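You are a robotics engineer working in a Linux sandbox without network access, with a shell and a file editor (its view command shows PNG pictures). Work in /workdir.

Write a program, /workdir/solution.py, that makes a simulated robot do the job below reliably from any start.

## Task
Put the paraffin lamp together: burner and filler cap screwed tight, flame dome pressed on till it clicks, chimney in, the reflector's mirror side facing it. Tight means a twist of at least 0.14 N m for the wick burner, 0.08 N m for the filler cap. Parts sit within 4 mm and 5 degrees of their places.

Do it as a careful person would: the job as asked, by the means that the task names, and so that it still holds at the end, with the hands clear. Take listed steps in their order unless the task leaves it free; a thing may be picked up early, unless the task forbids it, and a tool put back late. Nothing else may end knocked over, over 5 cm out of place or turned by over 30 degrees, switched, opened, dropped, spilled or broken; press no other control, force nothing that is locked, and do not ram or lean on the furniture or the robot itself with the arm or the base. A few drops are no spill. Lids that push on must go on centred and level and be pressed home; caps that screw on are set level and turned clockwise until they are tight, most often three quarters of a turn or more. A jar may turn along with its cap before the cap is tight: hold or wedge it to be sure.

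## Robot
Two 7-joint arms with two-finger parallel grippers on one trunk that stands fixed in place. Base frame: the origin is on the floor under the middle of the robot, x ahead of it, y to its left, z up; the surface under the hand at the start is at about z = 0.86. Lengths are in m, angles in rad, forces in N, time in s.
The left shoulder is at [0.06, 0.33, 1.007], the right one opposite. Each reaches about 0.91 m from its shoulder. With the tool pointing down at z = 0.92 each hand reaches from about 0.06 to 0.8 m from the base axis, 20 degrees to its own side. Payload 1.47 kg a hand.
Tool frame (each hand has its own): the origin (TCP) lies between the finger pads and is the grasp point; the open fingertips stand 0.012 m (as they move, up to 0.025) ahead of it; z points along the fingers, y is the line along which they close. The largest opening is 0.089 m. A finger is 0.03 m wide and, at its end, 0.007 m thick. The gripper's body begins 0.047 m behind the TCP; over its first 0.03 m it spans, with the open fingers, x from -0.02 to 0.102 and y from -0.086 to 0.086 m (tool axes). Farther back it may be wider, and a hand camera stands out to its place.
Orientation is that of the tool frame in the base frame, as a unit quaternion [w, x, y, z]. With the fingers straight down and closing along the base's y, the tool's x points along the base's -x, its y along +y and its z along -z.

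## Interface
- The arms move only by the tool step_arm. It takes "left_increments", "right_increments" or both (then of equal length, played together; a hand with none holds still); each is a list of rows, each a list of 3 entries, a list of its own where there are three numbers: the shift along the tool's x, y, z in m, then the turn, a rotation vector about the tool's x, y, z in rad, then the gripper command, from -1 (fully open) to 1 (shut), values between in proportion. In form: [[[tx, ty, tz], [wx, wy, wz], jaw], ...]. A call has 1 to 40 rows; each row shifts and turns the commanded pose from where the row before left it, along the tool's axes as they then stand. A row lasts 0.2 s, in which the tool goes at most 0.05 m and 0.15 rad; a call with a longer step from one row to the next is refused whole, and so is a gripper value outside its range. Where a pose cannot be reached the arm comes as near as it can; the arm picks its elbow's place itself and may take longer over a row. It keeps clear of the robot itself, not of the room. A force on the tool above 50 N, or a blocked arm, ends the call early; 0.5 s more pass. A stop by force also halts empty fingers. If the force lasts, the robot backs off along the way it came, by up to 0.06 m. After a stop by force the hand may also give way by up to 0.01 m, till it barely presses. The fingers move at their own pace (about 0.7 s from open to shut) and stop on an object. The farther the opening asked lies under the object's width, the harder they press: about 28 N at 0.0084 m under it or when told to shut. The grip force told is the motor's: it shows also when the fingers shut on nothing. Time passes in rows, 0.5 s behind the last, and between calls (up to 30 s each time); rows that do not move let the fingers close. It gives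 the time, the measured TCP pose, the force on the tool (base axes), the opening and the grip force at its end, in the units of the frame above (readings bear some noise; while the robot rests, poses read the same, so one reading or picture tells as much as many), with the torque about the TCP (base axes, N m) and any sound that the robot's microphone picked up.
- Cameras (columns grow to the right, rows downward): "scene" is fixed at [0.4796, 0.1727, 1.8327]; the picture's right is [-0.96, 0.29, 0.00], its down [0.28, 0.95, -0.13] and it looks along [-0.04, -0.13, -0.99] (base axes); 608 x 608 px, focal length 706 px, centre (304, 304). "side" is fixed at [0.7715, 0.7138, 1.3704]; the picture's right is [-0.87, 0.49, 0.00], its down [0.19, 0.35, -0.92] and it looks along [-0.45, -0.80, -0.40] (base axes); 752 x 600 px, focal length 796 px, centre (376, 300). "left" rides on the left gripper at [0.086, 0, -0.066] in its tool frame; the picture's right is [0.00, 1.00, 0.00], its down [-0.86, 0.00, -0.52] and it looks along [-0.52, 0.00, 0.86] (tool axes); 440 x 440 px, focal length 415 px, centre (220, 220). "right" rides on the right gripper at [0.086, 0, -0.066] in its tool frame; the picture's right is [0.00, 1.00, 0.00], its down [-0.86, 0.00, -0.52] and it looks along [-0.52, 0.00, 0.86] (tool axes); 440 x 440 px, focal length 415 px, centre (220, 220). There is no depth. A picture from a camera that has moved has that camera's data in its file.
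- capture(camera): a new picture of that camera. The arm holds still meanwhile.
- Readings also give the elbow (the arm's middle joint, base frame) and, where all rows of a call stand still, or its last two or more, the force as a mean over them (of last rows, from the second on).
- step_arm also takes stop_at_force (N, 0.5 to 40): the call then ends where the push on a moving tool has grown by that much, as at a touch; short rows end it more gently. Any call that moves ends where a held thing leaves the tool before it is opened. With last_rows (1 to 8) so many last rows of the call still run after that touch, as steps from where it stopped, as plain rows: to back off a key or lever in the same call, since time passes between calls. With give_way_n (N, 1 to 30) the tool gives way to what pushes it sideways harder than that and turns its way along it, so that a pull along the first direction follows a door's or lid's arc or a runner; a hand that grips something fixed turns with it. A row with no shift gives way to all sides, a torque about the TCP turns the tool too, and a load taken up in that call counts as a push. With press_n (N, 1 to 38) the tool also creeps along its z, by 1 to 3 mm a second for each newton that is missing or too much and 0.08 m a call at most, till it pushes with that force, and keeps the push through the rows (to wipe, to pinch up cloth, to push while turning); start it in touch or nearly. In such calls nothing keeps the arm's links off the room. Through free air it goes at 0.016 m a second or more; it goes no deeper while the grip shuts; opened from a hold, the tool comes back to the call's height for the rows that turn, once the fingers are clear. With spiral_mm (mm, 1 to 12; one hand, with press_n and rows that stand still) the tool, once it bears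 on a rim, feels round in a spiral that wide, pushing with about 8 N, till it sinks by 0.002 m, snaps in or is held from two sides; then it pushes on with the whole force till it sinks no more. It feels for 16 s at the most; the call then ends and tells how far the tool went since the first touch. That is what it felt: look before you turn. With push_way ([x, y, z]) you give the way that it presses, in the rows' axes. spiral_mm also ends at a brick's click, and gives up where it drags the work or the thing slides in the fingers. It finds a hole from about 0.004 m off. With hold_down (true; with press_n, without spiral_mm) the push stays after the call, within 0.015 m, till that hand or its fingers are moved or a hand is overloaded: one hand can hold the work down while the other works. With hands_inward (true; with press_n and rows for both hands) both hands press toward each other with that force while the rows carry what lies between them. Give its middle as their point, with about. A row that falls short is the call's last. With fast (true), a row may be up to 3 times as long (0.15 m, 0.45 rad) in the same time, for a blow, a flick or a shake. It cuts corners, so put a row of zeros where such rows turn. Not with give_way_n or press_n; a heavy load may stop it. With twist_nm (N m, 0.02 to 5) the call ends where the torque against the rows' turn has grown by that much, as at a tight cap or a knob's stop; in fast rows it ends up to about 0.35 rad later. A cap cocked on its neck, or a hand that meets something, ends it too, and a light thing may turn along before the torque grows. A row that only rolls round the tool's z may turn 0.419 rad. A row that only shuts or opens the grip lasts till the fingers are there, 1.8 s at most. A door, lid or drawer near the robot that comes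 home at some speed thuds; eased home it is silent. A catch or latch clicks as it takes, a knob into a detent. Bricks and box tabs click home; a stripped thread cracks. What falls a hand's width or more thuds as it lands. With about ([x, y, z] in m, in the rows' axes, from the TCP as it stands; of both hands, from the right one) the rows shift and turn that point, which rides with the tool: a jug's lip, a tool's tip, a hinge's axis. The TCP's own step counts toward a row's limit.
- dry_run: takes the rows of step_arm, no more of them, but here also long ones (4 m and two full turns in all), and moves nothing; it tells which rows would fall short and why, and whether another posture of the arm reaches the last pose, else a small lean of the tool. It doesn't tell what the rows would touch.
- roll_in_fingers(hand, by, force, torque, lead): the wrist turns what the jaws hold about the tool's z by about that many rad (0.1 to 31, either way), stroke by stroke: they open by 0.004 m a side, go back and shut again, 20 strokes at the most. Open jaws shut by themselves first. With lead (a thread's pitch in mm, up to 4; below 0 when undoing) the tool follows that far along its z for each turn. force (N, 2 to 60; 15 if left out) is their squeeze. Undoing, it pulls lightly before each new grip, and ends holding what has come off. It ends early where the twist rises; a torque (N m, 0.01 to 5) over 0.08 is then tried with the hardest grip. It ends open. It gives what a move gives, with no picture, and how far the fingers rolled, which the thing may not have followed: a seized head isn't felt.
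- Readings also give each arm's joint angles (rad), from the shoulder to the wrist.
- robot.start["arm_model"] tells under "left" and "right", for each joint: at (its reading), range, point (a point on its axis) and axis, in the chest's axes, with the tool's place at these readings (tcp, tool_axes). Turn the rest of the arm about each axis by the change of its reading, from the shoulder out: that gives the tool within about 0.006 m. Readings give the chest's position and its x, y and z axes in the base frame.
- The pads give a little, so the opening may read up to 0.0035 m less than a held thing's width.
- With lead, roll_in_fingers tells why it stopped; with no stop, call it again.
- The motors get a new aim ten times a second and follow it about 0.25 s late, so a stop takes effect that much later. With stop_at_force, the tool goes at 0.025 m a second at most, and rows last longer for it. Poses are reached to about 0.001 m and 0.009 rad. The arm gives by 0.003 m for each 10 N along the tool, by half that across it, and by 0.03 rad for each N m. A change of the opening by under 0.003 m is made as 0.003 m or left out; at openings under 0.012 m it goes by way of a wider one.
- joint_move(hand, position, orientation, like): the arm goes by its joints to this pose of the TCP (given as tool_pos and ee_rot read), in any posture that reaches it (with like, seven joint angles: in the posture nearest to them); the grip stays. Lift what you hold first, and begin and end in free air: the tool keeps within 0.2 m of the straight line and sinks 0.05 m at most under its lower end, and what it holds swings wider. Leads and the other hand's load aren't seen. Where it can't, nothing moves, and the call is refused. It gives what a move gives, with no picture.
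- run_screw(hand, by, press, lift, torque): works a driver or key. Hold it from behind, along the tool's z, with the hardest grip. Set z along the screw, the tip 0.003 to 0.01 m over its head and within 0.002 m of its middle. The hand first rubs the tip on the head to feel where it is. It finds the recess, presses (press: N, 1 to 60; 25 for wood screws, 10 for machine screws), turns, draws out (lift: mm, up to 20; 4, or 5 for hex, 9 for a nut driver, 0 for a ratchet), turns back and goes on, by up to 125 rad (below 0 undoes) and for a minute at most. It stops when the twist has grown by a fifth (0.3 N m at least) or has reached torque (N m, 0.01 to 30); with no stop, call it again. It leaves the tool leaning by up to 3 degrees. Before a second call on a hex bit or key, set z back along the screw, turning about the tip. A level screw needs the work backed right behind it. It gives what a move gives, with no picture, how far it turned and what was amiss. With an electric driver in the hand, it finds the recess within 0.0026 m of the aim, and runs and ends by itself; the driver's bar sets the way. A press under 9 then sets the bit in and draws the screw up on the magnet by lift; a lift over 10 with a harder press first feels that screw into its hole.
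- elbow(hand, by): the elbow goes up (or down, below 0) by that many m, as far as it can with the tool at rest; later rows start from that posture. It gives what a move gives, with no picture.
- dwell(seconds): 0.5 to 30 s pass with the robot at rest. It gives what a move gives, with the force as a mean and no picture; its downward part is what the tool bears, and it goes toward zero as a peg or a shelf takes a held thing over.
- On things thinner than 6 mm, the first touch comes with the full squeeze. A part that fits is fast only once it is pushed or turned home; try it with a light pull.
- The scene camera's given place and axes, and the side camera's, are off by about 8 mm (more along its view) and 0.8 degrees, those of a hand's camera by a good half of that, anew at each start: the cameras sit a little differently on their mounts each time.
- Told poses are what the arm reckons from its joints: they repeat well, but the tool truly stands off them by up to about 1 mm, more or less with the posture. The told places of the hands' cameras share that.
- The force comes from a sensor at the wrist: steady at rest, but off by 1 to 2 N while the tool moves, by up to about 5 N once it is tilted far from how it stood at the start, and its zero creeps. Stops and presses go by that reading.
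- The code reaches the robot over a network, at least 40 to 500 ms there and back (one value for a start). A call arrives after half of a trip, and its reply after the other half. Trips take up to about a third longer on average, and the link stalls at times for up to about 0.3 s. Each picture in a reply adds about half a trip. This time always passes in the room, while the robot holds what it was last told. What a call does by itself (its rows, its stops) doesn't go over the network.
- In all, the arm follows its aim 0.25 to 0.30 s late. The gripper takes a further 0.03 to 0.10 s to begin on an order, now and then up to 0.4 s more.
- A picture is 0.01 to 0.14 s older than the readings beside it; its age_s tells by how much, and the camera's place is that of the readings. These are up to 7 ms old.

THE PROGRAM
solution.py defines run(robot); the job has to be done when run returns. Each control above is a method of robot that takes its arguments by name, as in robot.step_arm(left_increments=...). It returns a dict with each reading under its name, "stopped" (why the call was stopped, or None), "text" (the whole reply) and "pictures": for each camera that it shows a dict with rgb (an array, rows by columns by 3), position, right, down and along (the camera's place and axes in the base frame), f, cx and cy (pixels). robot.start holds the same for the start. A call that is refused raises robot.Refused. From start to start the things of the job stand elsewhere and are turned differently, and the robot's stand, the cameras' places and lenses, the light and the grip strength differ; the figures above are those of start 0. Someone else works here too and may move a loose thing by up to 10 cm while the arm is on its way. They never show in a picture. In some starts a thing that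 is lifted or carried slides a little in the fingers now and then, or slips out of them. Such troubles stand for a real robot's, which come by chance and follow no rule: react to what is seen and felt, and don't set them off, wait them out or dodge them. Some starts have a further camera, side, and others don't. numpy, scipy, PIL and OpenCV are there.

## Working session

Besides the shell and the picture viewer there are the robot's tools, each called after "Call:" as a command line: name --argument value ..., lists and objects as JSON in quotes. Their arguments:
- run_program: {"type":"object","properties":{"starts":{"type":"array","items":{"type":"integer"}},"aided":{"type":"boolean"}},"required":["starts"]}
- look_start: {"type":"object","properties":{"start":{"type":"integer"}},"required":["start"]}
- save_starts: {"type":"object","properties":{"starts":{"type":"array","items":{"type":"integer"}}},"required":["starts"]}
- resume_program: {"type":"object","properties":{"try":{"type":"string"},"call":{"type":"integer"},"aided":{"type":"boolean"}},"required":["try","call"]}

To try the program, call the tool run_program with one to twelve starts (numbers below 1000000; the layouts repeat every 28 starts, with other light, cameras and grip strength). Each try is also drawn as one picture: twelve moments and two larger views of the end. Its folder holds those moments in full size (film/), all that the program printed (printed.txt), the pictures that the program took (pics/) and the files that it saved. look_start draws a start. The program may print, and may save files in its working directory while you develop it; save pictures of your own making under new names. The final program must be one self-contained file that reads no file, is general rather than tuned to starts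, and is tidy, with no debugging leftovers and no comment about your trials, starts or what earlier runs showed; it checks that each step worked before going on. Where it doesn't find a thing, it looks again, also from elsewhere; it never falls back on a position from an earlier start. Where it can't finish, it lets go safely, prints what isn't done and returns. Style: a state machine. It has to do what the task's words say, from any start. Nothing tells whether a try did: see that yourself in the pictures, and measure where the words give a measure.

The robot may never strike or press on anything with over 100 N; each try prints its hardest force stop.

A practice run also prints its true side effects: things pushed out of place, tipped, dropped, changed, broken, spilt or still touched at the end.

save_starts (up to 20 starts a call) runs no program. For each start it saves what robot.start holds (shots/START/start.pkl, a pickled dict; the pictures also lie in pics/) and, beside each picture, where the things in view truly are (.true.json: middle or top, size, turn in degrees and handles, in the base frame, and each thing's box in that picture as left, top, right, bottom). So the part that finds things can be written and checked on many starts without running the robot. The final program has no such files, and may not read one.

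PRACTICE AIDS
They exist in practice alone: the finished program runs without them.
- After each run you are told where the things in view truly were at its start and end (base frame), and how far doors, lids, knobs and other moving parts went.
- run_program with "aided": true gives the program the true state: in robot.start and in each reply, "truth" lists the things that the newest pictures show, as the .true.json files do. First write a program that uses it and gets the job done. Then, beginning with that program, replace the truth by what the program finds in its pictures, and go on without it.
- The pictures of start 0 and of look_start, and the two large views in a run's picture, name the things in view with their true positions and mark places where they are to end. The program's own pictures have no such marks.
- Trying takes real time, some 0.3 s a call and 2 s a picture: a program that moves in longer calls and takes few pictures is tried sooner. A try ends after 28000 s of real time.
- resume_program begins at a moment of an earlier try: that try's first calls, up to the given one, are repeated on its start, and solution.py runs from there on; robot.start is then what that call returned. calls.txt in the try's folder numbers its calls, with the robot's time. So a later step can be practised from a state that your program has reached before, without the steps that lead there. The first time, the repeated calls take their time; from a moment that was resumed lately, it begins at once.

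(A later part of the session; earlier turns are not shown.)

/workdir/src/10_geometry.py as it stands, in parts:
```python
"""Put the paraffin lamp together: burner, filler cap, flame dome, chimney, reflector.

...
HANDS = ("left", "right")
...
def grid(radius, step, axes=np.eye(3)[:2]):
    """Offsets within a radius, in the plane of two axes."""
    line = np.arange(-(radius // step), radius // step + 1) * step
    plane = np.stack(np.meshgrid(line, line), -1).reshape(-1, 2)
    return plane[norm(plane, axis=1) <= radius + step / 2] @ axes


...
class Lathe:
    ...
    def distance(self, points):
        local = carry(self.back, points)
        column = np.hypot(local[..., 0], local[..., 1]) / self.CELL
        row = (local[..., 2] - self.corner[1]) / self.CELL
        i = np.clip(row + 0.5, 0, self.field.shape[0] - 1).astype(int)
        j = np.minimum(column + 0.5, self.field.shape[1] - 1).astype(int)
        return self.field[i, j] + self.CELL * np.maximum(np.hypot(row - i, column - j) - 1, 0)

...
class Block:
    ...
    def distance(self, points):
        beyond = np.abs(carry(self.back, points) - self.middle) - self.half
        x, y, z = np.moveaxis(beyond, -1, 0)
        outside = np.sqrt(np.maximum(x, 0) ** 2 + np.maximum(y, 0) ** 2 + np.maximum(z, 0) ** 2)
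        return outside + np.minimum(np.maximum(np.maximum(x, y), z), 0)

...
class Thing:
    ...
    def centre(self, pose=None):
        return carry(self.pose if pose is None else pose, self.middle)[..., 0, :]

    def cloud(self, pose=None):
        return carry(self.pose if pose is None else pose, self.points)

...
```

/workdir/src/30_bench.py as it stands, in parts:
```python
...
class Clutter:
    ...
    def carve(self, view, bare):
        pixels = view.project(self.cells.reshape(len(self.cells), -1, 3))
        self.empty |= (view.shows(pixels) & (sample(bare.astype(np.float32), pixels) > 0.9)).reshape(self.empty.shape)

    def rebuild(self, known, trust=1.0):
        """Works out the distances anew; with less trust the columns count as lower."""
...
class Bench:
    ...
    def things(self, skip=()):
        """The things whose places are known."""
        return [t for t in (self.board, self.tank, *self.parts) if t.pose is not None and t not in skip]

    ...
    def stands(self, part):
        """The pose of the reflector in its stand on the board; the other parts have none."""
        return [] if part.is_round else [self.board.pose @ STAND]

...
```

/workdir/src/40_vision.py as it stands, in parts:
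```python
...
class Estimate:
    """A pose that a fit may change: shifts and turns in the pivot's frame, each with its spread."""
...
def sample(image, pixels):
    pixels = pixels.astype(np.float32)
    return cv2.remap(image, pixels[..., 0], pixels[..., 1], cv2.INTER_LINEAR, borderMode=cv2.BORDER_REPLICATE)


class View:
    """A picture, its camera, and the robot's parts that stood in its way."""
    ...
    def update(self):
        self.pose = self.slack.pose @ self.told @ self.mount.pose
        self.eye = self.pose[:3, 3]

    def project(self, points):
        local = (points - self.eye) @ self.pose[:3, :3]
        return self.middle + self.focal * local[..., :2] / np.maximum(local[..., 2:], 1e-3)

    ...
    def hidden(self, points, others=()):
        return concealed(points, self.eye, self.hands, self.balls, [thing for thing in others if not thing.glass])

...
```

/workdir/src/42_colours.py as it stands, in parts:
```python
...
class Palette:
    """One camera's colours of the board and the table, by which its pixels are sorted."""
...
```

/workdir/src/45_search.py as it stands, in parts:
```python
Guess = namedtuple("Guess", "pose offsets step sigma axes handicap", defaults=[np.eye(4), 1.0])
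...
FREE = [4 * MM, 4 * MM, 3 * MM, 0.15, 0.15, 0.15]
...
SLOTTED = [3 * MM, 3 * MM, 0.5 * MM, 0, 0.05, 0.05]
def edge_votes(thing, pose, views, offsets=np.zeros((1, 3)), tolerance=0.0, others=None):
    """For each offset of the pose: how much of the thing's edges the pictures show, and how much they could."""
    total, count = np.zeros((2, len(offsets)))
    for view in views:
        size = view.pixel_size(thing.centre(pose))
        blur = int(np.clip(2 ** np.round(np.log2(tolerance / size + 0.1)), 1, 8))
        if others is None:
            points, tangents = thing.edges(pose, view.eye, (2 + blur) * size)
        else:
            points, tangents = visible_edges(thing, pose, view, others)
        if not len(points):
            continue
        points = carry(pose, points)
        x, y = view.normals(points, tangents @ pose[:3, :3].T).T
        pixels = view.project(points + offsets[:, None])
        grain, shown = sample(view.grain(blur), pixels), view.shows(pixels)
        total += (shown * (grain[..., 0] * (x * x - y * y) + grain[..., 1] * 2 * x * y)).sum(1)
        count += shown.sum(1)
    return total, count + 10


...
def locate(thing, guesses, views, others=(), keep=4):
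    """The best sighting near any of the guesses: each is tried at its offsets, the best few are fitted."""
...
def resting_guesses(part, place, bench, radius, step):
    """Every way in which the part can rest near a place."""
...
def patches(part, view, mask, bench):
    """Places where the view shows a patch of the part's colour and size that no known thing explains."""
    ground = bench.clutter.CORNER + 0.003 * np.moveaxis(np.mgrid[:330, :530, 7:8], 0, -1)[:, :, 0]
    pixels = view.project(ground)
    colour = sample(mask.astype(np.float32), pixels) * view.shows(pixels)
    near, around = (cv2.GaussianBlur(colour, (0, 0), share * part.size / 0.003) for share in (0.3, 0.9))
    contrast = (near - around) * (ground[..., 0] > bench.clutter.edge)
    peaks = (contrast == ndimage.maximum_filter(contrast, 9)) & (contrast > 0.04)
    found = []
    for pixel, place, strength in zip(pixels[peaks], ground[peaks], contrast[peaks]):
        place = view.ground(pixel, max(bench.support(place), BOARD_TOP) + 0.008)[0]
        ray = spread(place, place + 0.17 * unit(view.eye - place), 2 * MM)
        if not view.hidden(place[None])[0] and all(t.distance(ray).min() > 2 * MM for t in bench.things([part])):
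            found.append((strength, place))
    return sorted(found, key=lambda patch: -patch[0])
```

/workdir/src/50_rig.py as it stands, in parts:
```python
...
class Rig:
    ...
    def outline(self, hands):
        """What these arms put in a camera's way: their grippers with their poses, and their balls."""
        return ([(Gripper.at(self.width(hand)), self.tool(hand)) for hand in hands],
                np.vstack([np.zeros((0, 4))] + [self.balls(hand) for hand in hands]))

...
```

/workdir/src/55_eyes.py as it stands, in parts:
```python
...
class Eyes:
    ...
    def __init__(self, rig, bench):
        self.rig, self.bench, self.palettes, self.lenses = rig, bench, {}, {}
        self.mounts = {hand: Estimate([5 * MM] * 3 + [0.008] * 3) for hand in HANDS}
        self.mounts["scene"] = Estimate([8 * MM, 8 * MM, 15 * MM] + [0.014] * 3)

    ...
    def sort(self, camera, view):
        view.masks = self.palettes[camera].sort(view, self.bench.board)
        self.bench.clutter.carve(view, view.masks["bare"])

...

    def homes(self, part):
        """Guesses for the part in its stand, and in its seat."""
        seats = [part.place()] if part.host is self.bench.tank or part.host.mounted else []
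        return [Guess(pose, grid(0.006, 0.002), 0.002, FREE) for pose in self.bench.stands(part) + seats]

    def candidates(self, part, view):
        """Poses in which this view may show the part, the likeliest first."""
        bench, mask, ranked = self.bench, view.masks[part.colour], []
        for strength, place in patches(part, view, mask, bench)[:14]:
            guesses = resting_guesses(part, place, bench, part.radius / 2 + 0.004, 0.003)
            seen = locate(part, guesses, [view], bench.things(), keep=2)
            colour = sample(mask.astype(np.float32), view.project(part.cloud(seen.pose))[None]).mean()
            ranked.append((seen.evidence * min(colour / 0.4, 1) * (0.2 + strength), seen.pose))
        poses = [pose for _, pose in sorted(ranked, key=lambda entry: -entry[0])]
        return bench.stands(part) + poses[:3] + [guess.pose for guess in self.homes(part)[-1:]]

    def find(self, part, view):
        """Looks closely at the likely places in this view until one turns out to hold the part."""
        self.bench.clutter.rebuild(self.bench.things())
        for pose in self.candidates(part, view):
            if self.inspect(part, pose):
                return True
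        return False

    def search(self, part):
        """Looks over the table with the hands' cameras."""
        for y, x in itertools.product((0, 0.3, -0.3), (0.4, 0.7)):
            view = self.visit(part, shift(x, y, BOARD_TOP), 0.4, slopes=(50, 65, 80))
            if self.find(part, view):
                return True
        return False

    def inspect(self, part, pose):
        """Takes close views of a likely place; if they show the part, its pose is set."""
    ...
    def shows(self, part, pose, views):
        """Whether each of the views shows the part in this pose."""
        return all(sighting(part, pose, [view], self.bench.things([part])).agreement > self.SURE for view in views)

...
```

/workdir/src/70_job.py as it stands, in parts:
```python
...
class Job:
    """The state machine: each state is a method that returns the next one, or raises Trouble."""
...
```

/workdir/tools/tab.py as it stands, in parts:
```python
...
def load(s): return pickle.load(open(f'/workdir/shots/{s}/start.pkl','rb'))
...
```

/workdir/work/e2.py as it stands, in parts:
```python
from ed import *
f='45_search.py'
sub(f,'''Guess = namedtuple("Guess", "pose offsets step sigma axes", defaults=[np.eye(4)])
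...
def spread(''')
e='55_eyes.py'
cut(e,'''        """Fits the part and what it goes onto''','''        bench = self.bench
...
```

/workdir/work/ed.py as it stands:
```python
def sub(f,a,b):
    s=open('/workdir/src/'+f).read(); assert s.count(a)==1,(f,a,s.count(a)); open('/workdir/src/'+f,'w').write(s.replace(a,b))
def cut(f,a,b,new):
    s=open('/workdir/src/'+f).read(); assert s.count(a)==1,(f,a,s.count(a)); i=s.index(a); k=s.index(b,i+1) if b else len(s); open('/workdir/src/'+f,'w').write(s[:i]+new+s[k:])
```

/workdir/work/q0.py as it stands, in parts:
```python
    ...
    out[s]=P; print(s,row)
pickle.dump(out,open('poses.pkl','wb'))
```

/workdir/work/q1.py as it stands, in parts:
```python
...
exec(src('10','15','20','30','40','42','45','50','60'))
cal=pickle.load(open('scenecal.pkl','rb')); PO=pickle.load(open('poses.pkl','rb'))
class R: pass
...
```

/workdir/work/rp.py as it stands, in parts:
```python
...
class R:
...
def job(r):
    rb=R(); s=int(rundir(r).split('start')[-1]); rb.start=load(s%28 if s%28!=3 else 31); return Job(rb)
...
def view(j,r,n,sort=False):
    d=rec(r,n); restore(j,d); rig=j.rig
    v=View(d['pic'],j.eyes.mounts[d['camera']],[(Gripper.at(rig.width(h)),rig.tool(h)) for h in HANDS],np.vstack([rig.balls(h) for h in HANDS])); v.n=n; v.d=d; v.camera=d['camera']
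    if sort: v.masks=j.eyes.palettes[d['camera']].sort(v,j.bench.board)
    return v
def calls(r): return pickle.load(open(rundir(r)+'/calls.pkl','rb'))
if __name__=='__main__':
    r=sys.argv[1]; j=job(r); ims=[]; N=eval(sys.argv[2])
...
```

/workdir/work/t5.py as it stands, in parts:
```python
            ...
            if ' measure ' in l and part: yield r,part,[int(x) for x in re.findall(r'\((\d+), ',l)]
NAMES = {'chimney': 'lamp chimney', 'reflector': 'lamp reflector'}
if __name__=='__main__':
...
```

```bash
cd /workdir/work; cat > t7.py <<'E'
import rp
from rp import *
NAMES = {'chimney': 'lamp chimney', 'reflector': 'lamp reflector'}
PO=pickle.load(open('poses.pkl','rb')); cal=pickle.load(open('scenecal.pkl','rb'))
def cases(which):
    if which==0:
      for d in sorted(glob.glob('/workdir/runs/01[5-9]*')):
        r=d.split('/')[-1].replace('start',''); s=int(r[4:]); j=job(r)
        n=[int(f[-8:-4]) for f in sorted(glob.glob(d+'/views/*')) [:14] if pickle.load(open(f,'rb'))['state']=='survey'][0]
        v=view(j,r,n,sort=True); b=j.bench; b.clutter.carve(v,v.masks['bare']); b.clutter.rebuild(b.things())
        yield r,j,v,PO[s%28 if s%28!=3 else 31]
    else:
      for s in sorted(PO):
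        rb=R(); rb.start=load(s); j=Job(rb); b=j.bench
        v=View(rb.start['pictures']['scene'],Estimate([0]*6),*j.rig.outline(HANDS)); v.told=cal[s]; v.update()
        for t in (b.board,b.tank): t.pose=PO[s][t.name]
        v.masks=Palette([v],b).sort(v,b.board); b.clutter.carve(v,v.masks['bare']); b.clutter.rebuild(b.things())
        yield str(s),j,v,PO[s]
if __name__=='__main__':
  for r,j,v,T in cases(int(sys.argv[1])):
    b=j.bench; b.parts[4].pose=T['reflector']; out=[]
    for k in (3,0,2,1):
        p=b.parts[k]; c=p.centre(T[p.name])
        if not(v.hidden(c[None])[0] or not v.shows(v.project(c))):
            C=j.eyes.candidates(p,v); e=[norm((p.centre(x)-c)[:2]) for x in C]; rank=[i for i,x in enumerate(e) if x<0.024]
            out.append('%s %s'%(p.name[-4:],rank[0] if rank else 'MISS'))
        else: out.append(p.name[-4:]+' H')
        p.pose=T[p.name]
    print(r,' '.join(out),flush=True)
E
cat > e3.py <<'E'
from ed import *
e='55_eyes.py'
cut(e,'    def homes(','    def search(','''    def homes(self, part):
        """Guesses for the part in its stand, and in its seat."""
        seats = [part.place()] if part.host is self.bench.tank or part.host.mounted else []
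        return [Guess(pose, grid(0.006, 0.002), 0.002, FREE if part.is_round else SLOTTED, pose)
                for pose in self.bench.stands(part) + seats]

    def candidates(self, part, view):
        """Poses in which this view may show the part, the likeliest first."""
        bench, mask, ranked = self.bench, view.masks[part.colour], []
        for strength, place in patches(part, view, mask, bench)[:12]:
            guesses = resting_guesses(part, place, bench, part.radius / 2 + 0.004, 0.003)
            seen = locate(part, guesses, [view], bench.things(), keep=2)
            colour = sample(mask.astype(np.float32), view.project(part.cloud(seen.pose))[None]).mean()
            ranked.append((seen.evidence * min(colour / 0.4, 1) * (0.1 + strength), seen.pose))
        return [pose for _, pose in sorted(ranked, key=lambda entry: -entry[0])]

    def find(self, part, view, homes=()):
        """Looks closely at some homes and at the likely places in this view until one turns out to hold the part."""
        self.bench.clutter.rebuild(self.bench.things())
        fresh = [pose for pose in self.candidates(part, view)
                 if all(norm(part.centre(pose) - place) > 0.025 for place in self.dead_ends[part])]
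        for pose in [*homes, *fresh[:3]]:
            with contextlib.suppress(Blocked):
                if self.inspect(part, pose):
                    return True
            self.dead_ends[part].append(part.centre(pose))
        return False

''')
f='45_search.py'
sub(f,'''    peaks = (contrast == ndimage.maximum_filter(contrast, 9)) & (contrast > 0.04)
''','''    peaks = (contrast == ndimage.maximum_filter(contrast, 9)) & (contrast > 0.04)
    contrast *= np.exp(-bench.board.distance(ground, within=1) / 0.25)
''')
sub(f,'''    """Places where the view shows a patch of the part's colour and size that no known thing explains."""''','''    """Places where the view shows a patch of the part's colour and size that no known thing explains.

    The strongest come first; those far from the board count as weaker.
    """''')
sub(e,"        self.mounts = {hand","        self.dead_ends = {part: [] for part in bench.parts}\n        self.mounts = {hand")
E
python e3.py; (OMP_NUM_THREADS=1 python t7.py 0 > o1.txt 2>&1 &  OMP_NUM_THREADS=1 python t7.py 1 > o2.txt 2>&1; wait); cat o1.txt o2.txt | awk '{printf "%-48s", $0; if (NR%3==0) print ""}'
```

```text
015_0 mney 0 rner 0 dome 0  cap 0               015_1 mney 0 rner 0 dome 0  cap 0               015_10 mney 0 rner 0 dome 0  cap 0              
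015_11 mney 0 rner 0 dome 0  cap 0              015_12 mney 0 rner 0 dome 0  cap 0              015_14 mney 0 rner 0 dome 0  cap 0              
015_2 mney 0 rner 0 dome 0  cap 0               015_4 mney 0 rner 0 dome 0  cap 0               015_5 mney 0 rner 0 dome 0  cap 0               
015_7 mney 0 rner 0 dome 0  cap 0               015_8 mney 0 rner 0 dome 0  cap 0               015_9 mney 0 rner 0 dome 0  cap 0               
0 mney 0 rner 0 dome 0  cap 0                   1 mney 0 rner 0 dome 0  cap 0                   2 mney 0 rner 0 dome 0  cap 0                   
4 mney 0 rner 0 dome 1  cap 0                   5 mney 0 rner 0 dome 0  cap 0                   6 mney MISS rner 0 dome 0  cap 0                
7 mney 0 rner 0 dome 0  cap 0                   8 mney 0 rner 0 dome 0  cap 0                   9 mney 0 rner 0 dome 0  cap 0                   
10 mney 0 rner 0 dome 0  cap 0                  11 mney 0 rner 0 dome 0  cap 0                  12 mney 0 rner 0 dome 0  cap 0                  
13 mney 0 rner 0 dome 0  cap 0                  14 mney 0 rner 0 dome 0  cap 0                  15 mney 0 rner 0 dome 0  cap 0                  
16 mney 0 rner 0 dome 0  cap 0                  17 mney 0 rner 0 dome 0  cap 0                  18 mney 0 rner 0 dome 0  cap 0                  
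19 mney 0 rner 0 dome 0  cap 0                  20 mney 0 rner 0 dome 0  cap 0                  21 mney 0 rner 0 dome 0  cap 0                  
22 mney 0 rner 0 dome 0  cap 0                  23 mney 0 rner 0 dome 0  cap 0                  24 mney 0 rner 0 dome 0  cap 0                  
25 mney 0 rner 0 dome 0  cap 0                  26 mney 0 rner 0 dome 0  cap 0                  27 mney 0 rner 0 dome 0  cap 0                  
31 mney 0 rner 0 dome 0  cap 0                  
```

```bash
cd /workdir; for p in "wick burner" "filler cap" "flame dome" chimney reflector; do echo -n "$p: "; grep -h -A1 "RELEASE $p" runs/015_*/printed.txt | grep height | awk '{printf "%s ", $3}'; echo; done; for p in "wick burner" "filler cap" "flame dome" chimney reflector; do echo "$p: "; grep -h -A1 "CHECK $p" runs/015_*/printed.txt | grep measure | sed -E 's/.*measure (\w+) \[\([0-9]+, ([-0-9.]+)\), \([0-9]+, ([-0-9.]+)\)\] misfit (\[[^]]*\]).*/\2 \3 \4/; s/ +/ /g' | tr '\n' ';'; echo; done; grep -h "shows.*True" runs/015_*/printed.txt | sed -E 's/.*shows (.*) True \[\([0-9]+, ([-0-9.]+)\), \([0-9]+, ([-0-9.]+)\).*/\1 \2 \3/' | awk '{k=$(NF-2); m=($NF<$(NF-1))?$NF:$(NF-1); a[k]=a[k]" "m} END{for(k in a) print k,a[k]}'
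```

```text
wick burner: 0.3 -0.0 0.5 0.1 0.6 0.3 0.3 0.6 0.1 -0.1 
filler cap: 0.2 -1.3 0.1 0.2 -0.2 -0.2 -0.5 -0.4 -0.2 0.5 1.8 -0.5 -1.1 -2.1 0.0 
flame dome: 2.9 -1.9 1.7 -0.4 -0.2 -1.4 -1.6 -1.7 3.2 1.2 -1.3 -2.1 -2.3 
chimney: -1.2 -1.0 -1.3 -0.4 -0.2 -0.1 -0.6 -2.3 -0.7 -0.0 
reflector: -0.2 0.2 -0.1 3.6 -0.4 -0.2 -0.4 -3.2 -0.3 -0.2 -3.4 1.2 -4.5 
wick burner: 
0.75 0.61 [0.2 1.4 0. ];0.56 0.56 [0.1 1.3 0. ];0.64 0.65 [0.1 1.3 0. ];0.72 0.59 [0.2 1.3 0. ];0.75 0.62 [0.1 1.4 0. ];0.77 0.69 [0.2 1.3 0. ];0.76 0.7 [0.1 1.3 0. ];0.75 0.63 [0.1 1.3 0. ];0.77 0.69 [0.2 1.2 0. ];0.71 0.62 [0.2 1.3 0. ];
filler cap: 
0.61 0.49 [0.2 0.6 0. ];0.5 0.57 [0.2 0.6 0. ];0.52 0.6 [0.1 0.7 0. ];0.52 0.58 [0.1 0.7 0. ];0.62 0.53 [0.3 0.6 0. ];0.62 0.5 [0.3 0.6 0. ];0.56 0.64 [0.3 0.7 0. ];0.46 0.52 [0.2 0.6 0. ];0.57 0.58 [0.5 0.5 0. ];0.66 0.54 [0.2 0.6 0. ];0.64 0.57 [0.4 0.6 0. ];0.45 0.55 [0.1 0.6 0. ];
flame dome: 
0.73 0.66 [ 0.1 -1.4 0. ];0.7 0.65 [ 0.2 -1.3 0. ];0.73 0.7 [ 0.1 -1.4 0. ];0.72 0.66 [ 0.1 -1.5 0. ];0.75 0.69 [ 0. -1.6 0. ];0.75 0.7 [ 0.1 -1.5 0. ];0.75 0.71 [ 0.1 -1.6 0. ];0.74 0.69 [ 0. -1.6 0. ];0.76 0.72 [ 0.1 -1.6 0. ];0.73 0.66 [ 0.1 -1.6 0. ];
chimney: 
0.59 0.49 [ 0.8 -0.8 0. ];0.47 0.59 [ 0.4 -0.3 0. ];0.49 0.62 [ 0.6 -0.5 0. ];0.48 0.58 [ 0.7 -0.6 0. ];0.62 0.51 [ 0.2 -0.8 0. ];0.43 0.56 [ 0.4 -0.4 0. ];0.51 0.64 [ 0.6 -0.5 0. ];0.55 0.56 [ 0.2 -2.7 0. ];0.54 0.61 [ 0.3 -0.4 0. ];0.59 0.48 [ 0.5 -0.8 0. ];
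reflector: 
0.64 0.53 [ 1.2 -0.3 1.8];0.41 0.58 [ 1.7 -0.7 2.1];0.41 0.57 [ 1.6 -0.7 2. ];0.46 0.53 [ 2.8 -0.6 0.4];0.61 0.52 [ 2. -0.3 2.1];0.4 0.51 [1.8 0.2 3.6];0.57 0.65 [ 1. -0.4 1.6];0.14 0.0 [8.8 4.5 2. ];0.7 0.38 [ 2.2 -1.8 0.1];0.6 0.57 [ 2.4 -0.5 1.9];-0.03 0.04 [8.8 0.6 2.5];-0.05 0.02 [6.2 0. 0.5];
cap  0.59 0.51 0.52 0.63 0.6 0.58 0.59 0.62 0.7 0.62 0.58 0.71 0.68 0.6 0.65 0.44 0.37 0.38
chimney  0.46 0.53 0.55 0.46 0.44 0.54 0.56 0.43 0.58 0.47 0.43 0.37 0.36
reflector  0.4 0.35 0.44 0.6 0.37 0.43 0.4 0.64 0.65 0.36 0.65 0.43 0.6 0.66 0.44 0.35 0.47 0.56 0.56 0.35
dome  0.62 0.48 0.73 0.6 0.67 0.56 0.61 0.51 0.61 0.81 0.61 0.55 0.5
burner  0.69 0.62 0.58 0.58 0.65 0.75 0.76 0.65 0.67 0.68 0.68 0.56
```

```bash
cd /workdir && wc -l src/* && cat src/70_job.py
```

```text
  242 src/10_geometry.py
  117 src/15_gripper.py
  158 src/20_shapes.py
   94 src/30_bench.py
  175 src/40_vision.py
   42 src/42_colours.py
   82 src/45_search.py
  293 src/50_rig.py
  246 src/55_eyes.py
   88 src/60_planner.py
  290 src/70_job.py
 1827 total
# --------------------------------------------------------------------------
# The job
# --------------------------------------------------------------------------

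class Job:
    """The state machine: each state is a method that returns the next one, or raises Trouble."""
    SETBACKS = 7
    TOUCH, RESISTS = 4.0, 0.1
    FEELERS = [STILL] + [yaw(angle)[:3, 0] * 1.9 * MM for angle in circle(6)[[0, 3, 1, 4, 2, 5]]]

    def __init__(self, robot):
        self.bench = Bench()
        self.rig = Rig(robot, self.bench)
        self.eyes, self.planner = Eyes(self.rig, self.bench), Planner(self.rig, self.bench)
        self.part = self.hand = self.plan = self.spot = None
        self.way_out = []
        self.setbacks, self.tries = Counter(), 0

    def run(self):
        state = self.calibrate
        while state:
            try:
                state = state()
            except Trouble as trouble:
                print(f"Setback: {trouble}.")
                self.setbacks[self.part] += 1
                state = self.report if self.setbacks[self.part] > self.SETBACKS + 3 else self.recover

    def remaining(self):
        """The parts that are still to be done and can be."""
        given_up = [part for part in self.bench.parts if self.setbacks[part] >= self.SETBACKS]
        return [part for part in self.bench.parts if not part.done and part not in given_up and part.host not in given_up]

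    def goal(self):
        return self.part.place() if self.spot is None else self.spot

    def is_tight_fit(self):
        """Whether the part goes to its seat or its stand, not just down on a level spot."""
        return self.spot is None or any(np.allclose(self.spot, stand) for stand in self.bench.stands(self.part))

    def park(self):
        for hand in sorted(HANDS, key=lambda hand: hand == self.hand):
            self.rig.park(hand)

    def back_out(self):
        while self.way_out:
            self.rig.slide(self.hand, self.way_out.pop())

    def come_to(self, hand, posture, opening):
        self.hand = hand
        self.rig.come_to(hand, posture, opening)

    def go_in(self, tool):
        """From a standoff, feels the way in to a pose at the part."""
        rig, hand = self.rig, self.hand
        rig.slide(hand, tool @ shift(0, 0, -Planner.STANDOFF))
        self.way_out = [rig.aim[hand]]
        if rig.slide(hand, tool, 0.005, self.TOUCH + 1) and norm(rig.tool(hand)[:3, 3] - tool[:3, 3]) > 2.5 * MM:
            raise Trouble(f"the hand met something on its way to the {self.part.name}")

    # States: finding and choosing

    def calibrate(self):
        self.park()
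        self.eyes.calibrate()
        return self.survey

    def survey(self):
        wanted = self.remaining()
        if not wanted:
            return self.finish
        self.part = part = wanted[0]
        self.park()
        self.eyes.survey(wanted)
        if part.pose is None and not self.eyes.search(part):
            raise Trouble(f"the {part.name} is not to be found")
        sideways, height, angle = part.misfit(part.pose, part.place())
        if part.mounted or (sideways < 2.5 * MM and height < 2.5 * MM and angle < 0.06):
            part.mounted, part.pose = True, part.place()
            return self.fasten
        return self.choose

    def choose(self):
        part, bench, views = self.part, self.bench, []
        for trust in (1, 1, 1, 0.5, 0.25):
            bench.clutter.rebuild(bench.things(), trust)
            self.plan = self.planner.plan(part)
            if self.plan:
                return self.pick
            views.append(self.eyes.visit(part, part.pose, 0.3, views, slopes=(25, 40, 55)))
        raise Trouble(f"no hand can get at the {part.name}")

    # States: moving a part

    def pick(self):
        rig, part, (_, hand, grasp, move, self.spot) = self.rig, self.part, self.plan
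        self.come_to(hand, move.joints[0], grasp.width + PICK_GAP)
        offset = self.eyes.confirm(part, hand)
        if offset is None or norm(offset) > 8 * MM:
            part.pose = None
            raise Trouble(f"the {part.name} has been moved")
        closing = move.path[2][:3, 1]
        offset = (offset @ closing) * closing * [1, 1, 0]
        part.pose = shift(offset) @ part.pose
        self.go_in(shift(offset) @ move.path[2])
        rig.grip(hand, 0)
        if abs(rig.width(hand) - grasp.width) > min(5 * MM, 0.8 * grasp.width):
            rig.grip(hand, grasp.width + PICK_GAP)
            part.pose = None
            raise Trouble(f"the fingers missed the {part.name}")
        part.pose = rig.tool(hand) @ inv(grasp.pose)
        rig.hold(hand, part, grasp.width)
        self.way_out = [shift(Planner.RISE * UP) @ rig.aim[hand]]
        self.back_out()
        self.tries = 0
        return self.carry

    def carry(self):
        move = self.planner.put(self.hand, self.goal())
        if not move:
            raise Trouble(f"the {self.part.name} cannot be set down as it is held")
        self.come_to(self.hand, move.joints[-1], 0)
        return self.align if self.is_tight_fit() else self.lower

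    def align(self):
        part = self.part
        self.eyes.measure_load(self.hand, part.host if self.spot is None else self.bench.board)
        if self.spot is not None:
            self.spot, = self.bench.stands(part)
        sideways, _, angle = part.misfit(part.pose, self.goal())
        self.tries += 1
        if self.tries > 4:
            raise Trouble(f"the {part.name} does not go in")
        return self.carry if sideways > 0.012 or angle > 0.15 else self.lower

    def lower(self):
        """Lowers the part by touch; where it lands on a rim, it tries again a little to each side."""
        rig, hand, part, goal = self.rig, self.hand, self.part, self.goal()
        if part.is_round:
            goal = shift(goal[:3, 3]) @ swing(part.pose[:3, 2], goal[:3, 2]) @ shift(-part.pose[:3, 3]) @ part.pose
        tool = goal @ rig.load[hand].grasp.pose
        self.way_out, hover = [shift(Planner.RISE * UP) @ tool], Planner.RISE - 0.005
        for offset in self.FEELERS:
            rig.slide(hand, shift(offset + hover * UP) @ tool)
            rig.slide(hand, shift(offset - 6 * MM * UP) @ tool, 0.003, self.TOUCH)
            height = rig.tool(hand)[2, 3] - tool[2, 3]
            if height < (3.8 * MM if self.is_tight_fit() else 0.015):
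                return self.release
            hover = height + 3.5 * MM
        self.back_out()
        return self.align

    def release(self):
        rig, hand, part = self.rig, self.hand, self.part
        width = rig.load[hand].grasp.width
        rig.unload(hand)
        rig.relax(hand, max(width + DROP_GAP, 0.015))
        self.way_out = [rig.aim[hand] @ shift(0, 0, -Planner.STANDOFF)]
        self.back_out()
        if self.spot is not None:
            pose, part.pose = part.pose, None
            self.eyes.inspect(part, pose)
            return self.survey
        part.mounted, part.pose = True, part.place()
        return self.fasten

    # States: fastening

    def fasten(self):
        if self.part.fastened:
            return self.check
        return self.screw if self.part.thread else self.press if self.part.clicks else self.check

    def stand_over(self, tip, width, gap):
        """Brings a hand over the mounted part; gives the pose at the part and the turn that is free from there."""
        part, bench = self.part, self.bench
        stroke = self.planner.stroke(part, tip, width, gap)
        if not stroke:
            raise Trouble(f"there is no room to fasten the {part.name}")
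        self.come_to(stroke.hand, stroke.joints, width + gap)
        before = part.pose
        bench.move_tank(self.eyes.follow(bench.tank, [self.eyes.look(stroke.hand)]))
        offset = (part.pose - before)[:3, 3] * [1, 1, 0]
        if norm(offset) > 0.01:
            raise Trouble("the tank has been moved")
        return shift(offset) @ stroke.tool, stroke.span

    def screw(self):
        """Runs the thread down stroke by stroke until it resists, then tightens it by the measured twist."""
        rig, part, thread, width = self.rig, self.part, self.part.thread, self.part.grasps[0].width
        top, span = self.stand_over(thread.tip, width, DROP_GAP)
        self.go_in(top)
        hand, push, turned, twist = self.hand, shift(5 * MM * UP), 0.0, 0.0

        def sunk(angle):
            return min(angle * PITCH / (2 * np.pi), part.travel) * UP

        while turned < 30 and twist < thread.aim:
            rig.wind_back(hand, top @ shift(sunk(turned)), width + DROP_GAP)
            zero, angle = rig.torque(hand)[2], 0.0
            if twist < self.RESISTS:
                angle = rig.wind(hand, push[:3, 3], span, self.RESISTS)
            else:
                rig.grip(hand, 0)
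            for _ in range(40):
                if angle > span - 0.02 or twist >= thread.aim:
                    break
                angle += 0.022
                rig.slide(hand, top @ shift(sunk(turned + angle)) @ push @ yaw(angle))
                twist = rig.torque(hand)[2] - zero
            turned += angle
        rig.relax(hand, width + DROP_GAP)
        self.way_out = [rig.aim[hand] @ shift(0, 0, -Planner.STANDOFF)]
        self.back_out()
        if twist < 1.4 * thread.needed:
            raise Trouble(f"the {part.name} does not get tight")
        part.fastened, part.pose = True, part.host.pose @ part.seat
        return self.check

    def press(self):
        """Presses on the dome with the fingertips, harder step by step, until it clicks."""
        rig, part = self.rig, self.part
        top, _ = self.stand_over(part.points[:, 2].max() + 4 * MM, 0.008, 0.0)
        self.go_in(top)
        hand = self.hand
        zero, rig.sounds = rig.force(hand)[2], []
        for depth in np.arange(0.008, 0.05, 0.003):
            rig.rows(hand, [((inv(rig.aim[hand]) @ top @ shift(depth * UP))[:3, 3], STILL, 0.008)])
            if rig.sounds or rig.force(hand)[2] - zero > 40:
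                break
        part.fastened = bool(rig.sounds)
        self.back_out()
        if not part.fastened:
            part.mounted, part.pose = False, None
            raise Trouble(f"the {part.name} did not click")
        return self.check

    def check(self):
        part = self.part
        seen = self.eyes.measure_seated(part)
        sideways, height, angle = part.misfit(part.pose, part.host.pose @ part.seat)
        if not seen or sideways > 3 * MM or height > 2.5 * MM or angle > 0.075:
            part.mounted, part.fastened, part.pose = False, False, None
            raise Trouble(f"the {part.name} does not sit right")
        part.done = True
        return self.survey

    # States: ending

    def recover(self):
        """Backs out of the trouble, and finds a place for a part that is still held."""
        rig, hand = self.rig, self.hand
        if not self.eyes.palettes:
            return self.calibrate if self.setbacks[None] < 3 else self.finish
        if hand and not rig.load[hand] and rig.jaws[hand] == 0:
            rig.relax(hand, max(rig.width(hand) + DROP_GAP, 0.015))
        self.back_out()
        if not hand or not rig.load[hand]:
            return self.survey
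        self.tries, part = 0, self.part
        if self.setbacks[part] > self.SETBACKS:
            return self.let_go
        as_held = part.resting(shift(-part.pose[:3, 3]) @ part.pose)
        for self.spot in self.planner.rests(part) + [shift(spot) @ as_held for spot in self.bench.free_spots(part)]:
            if self.planner.put(hand, self.spot):
                return self.carry
        return self.let_go

    def let_go(self):
        """The last resort: lowers the load straight down until it rests on something, and opens the fingers."""
        rig, hand = self.rig, self.hand
        self.way_out, width = [rig.aim[hand]], rig.width(hand)
        rig.slide(hand, shift((TABLE - self.part.cloud()[:, 2].min() - 0.01) * UP) @ rig.aim[hand], 0.005, self.TOUCH)
        rig.unload(hand)
        self.part.pose = None
        rig.grip(hand, width + PICK_GAP)
        self.back_out()
        return self.survey

    def finish(self):
        self.park()
        return self.report

    def report(self):
        missing = [part.name for part in self.bench.parts if not part.done]
        print("Not done: " + ", ".join(missing) + "." if missing else "The lamp is together.")


def run(robot):
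    Job(robot).run()
```

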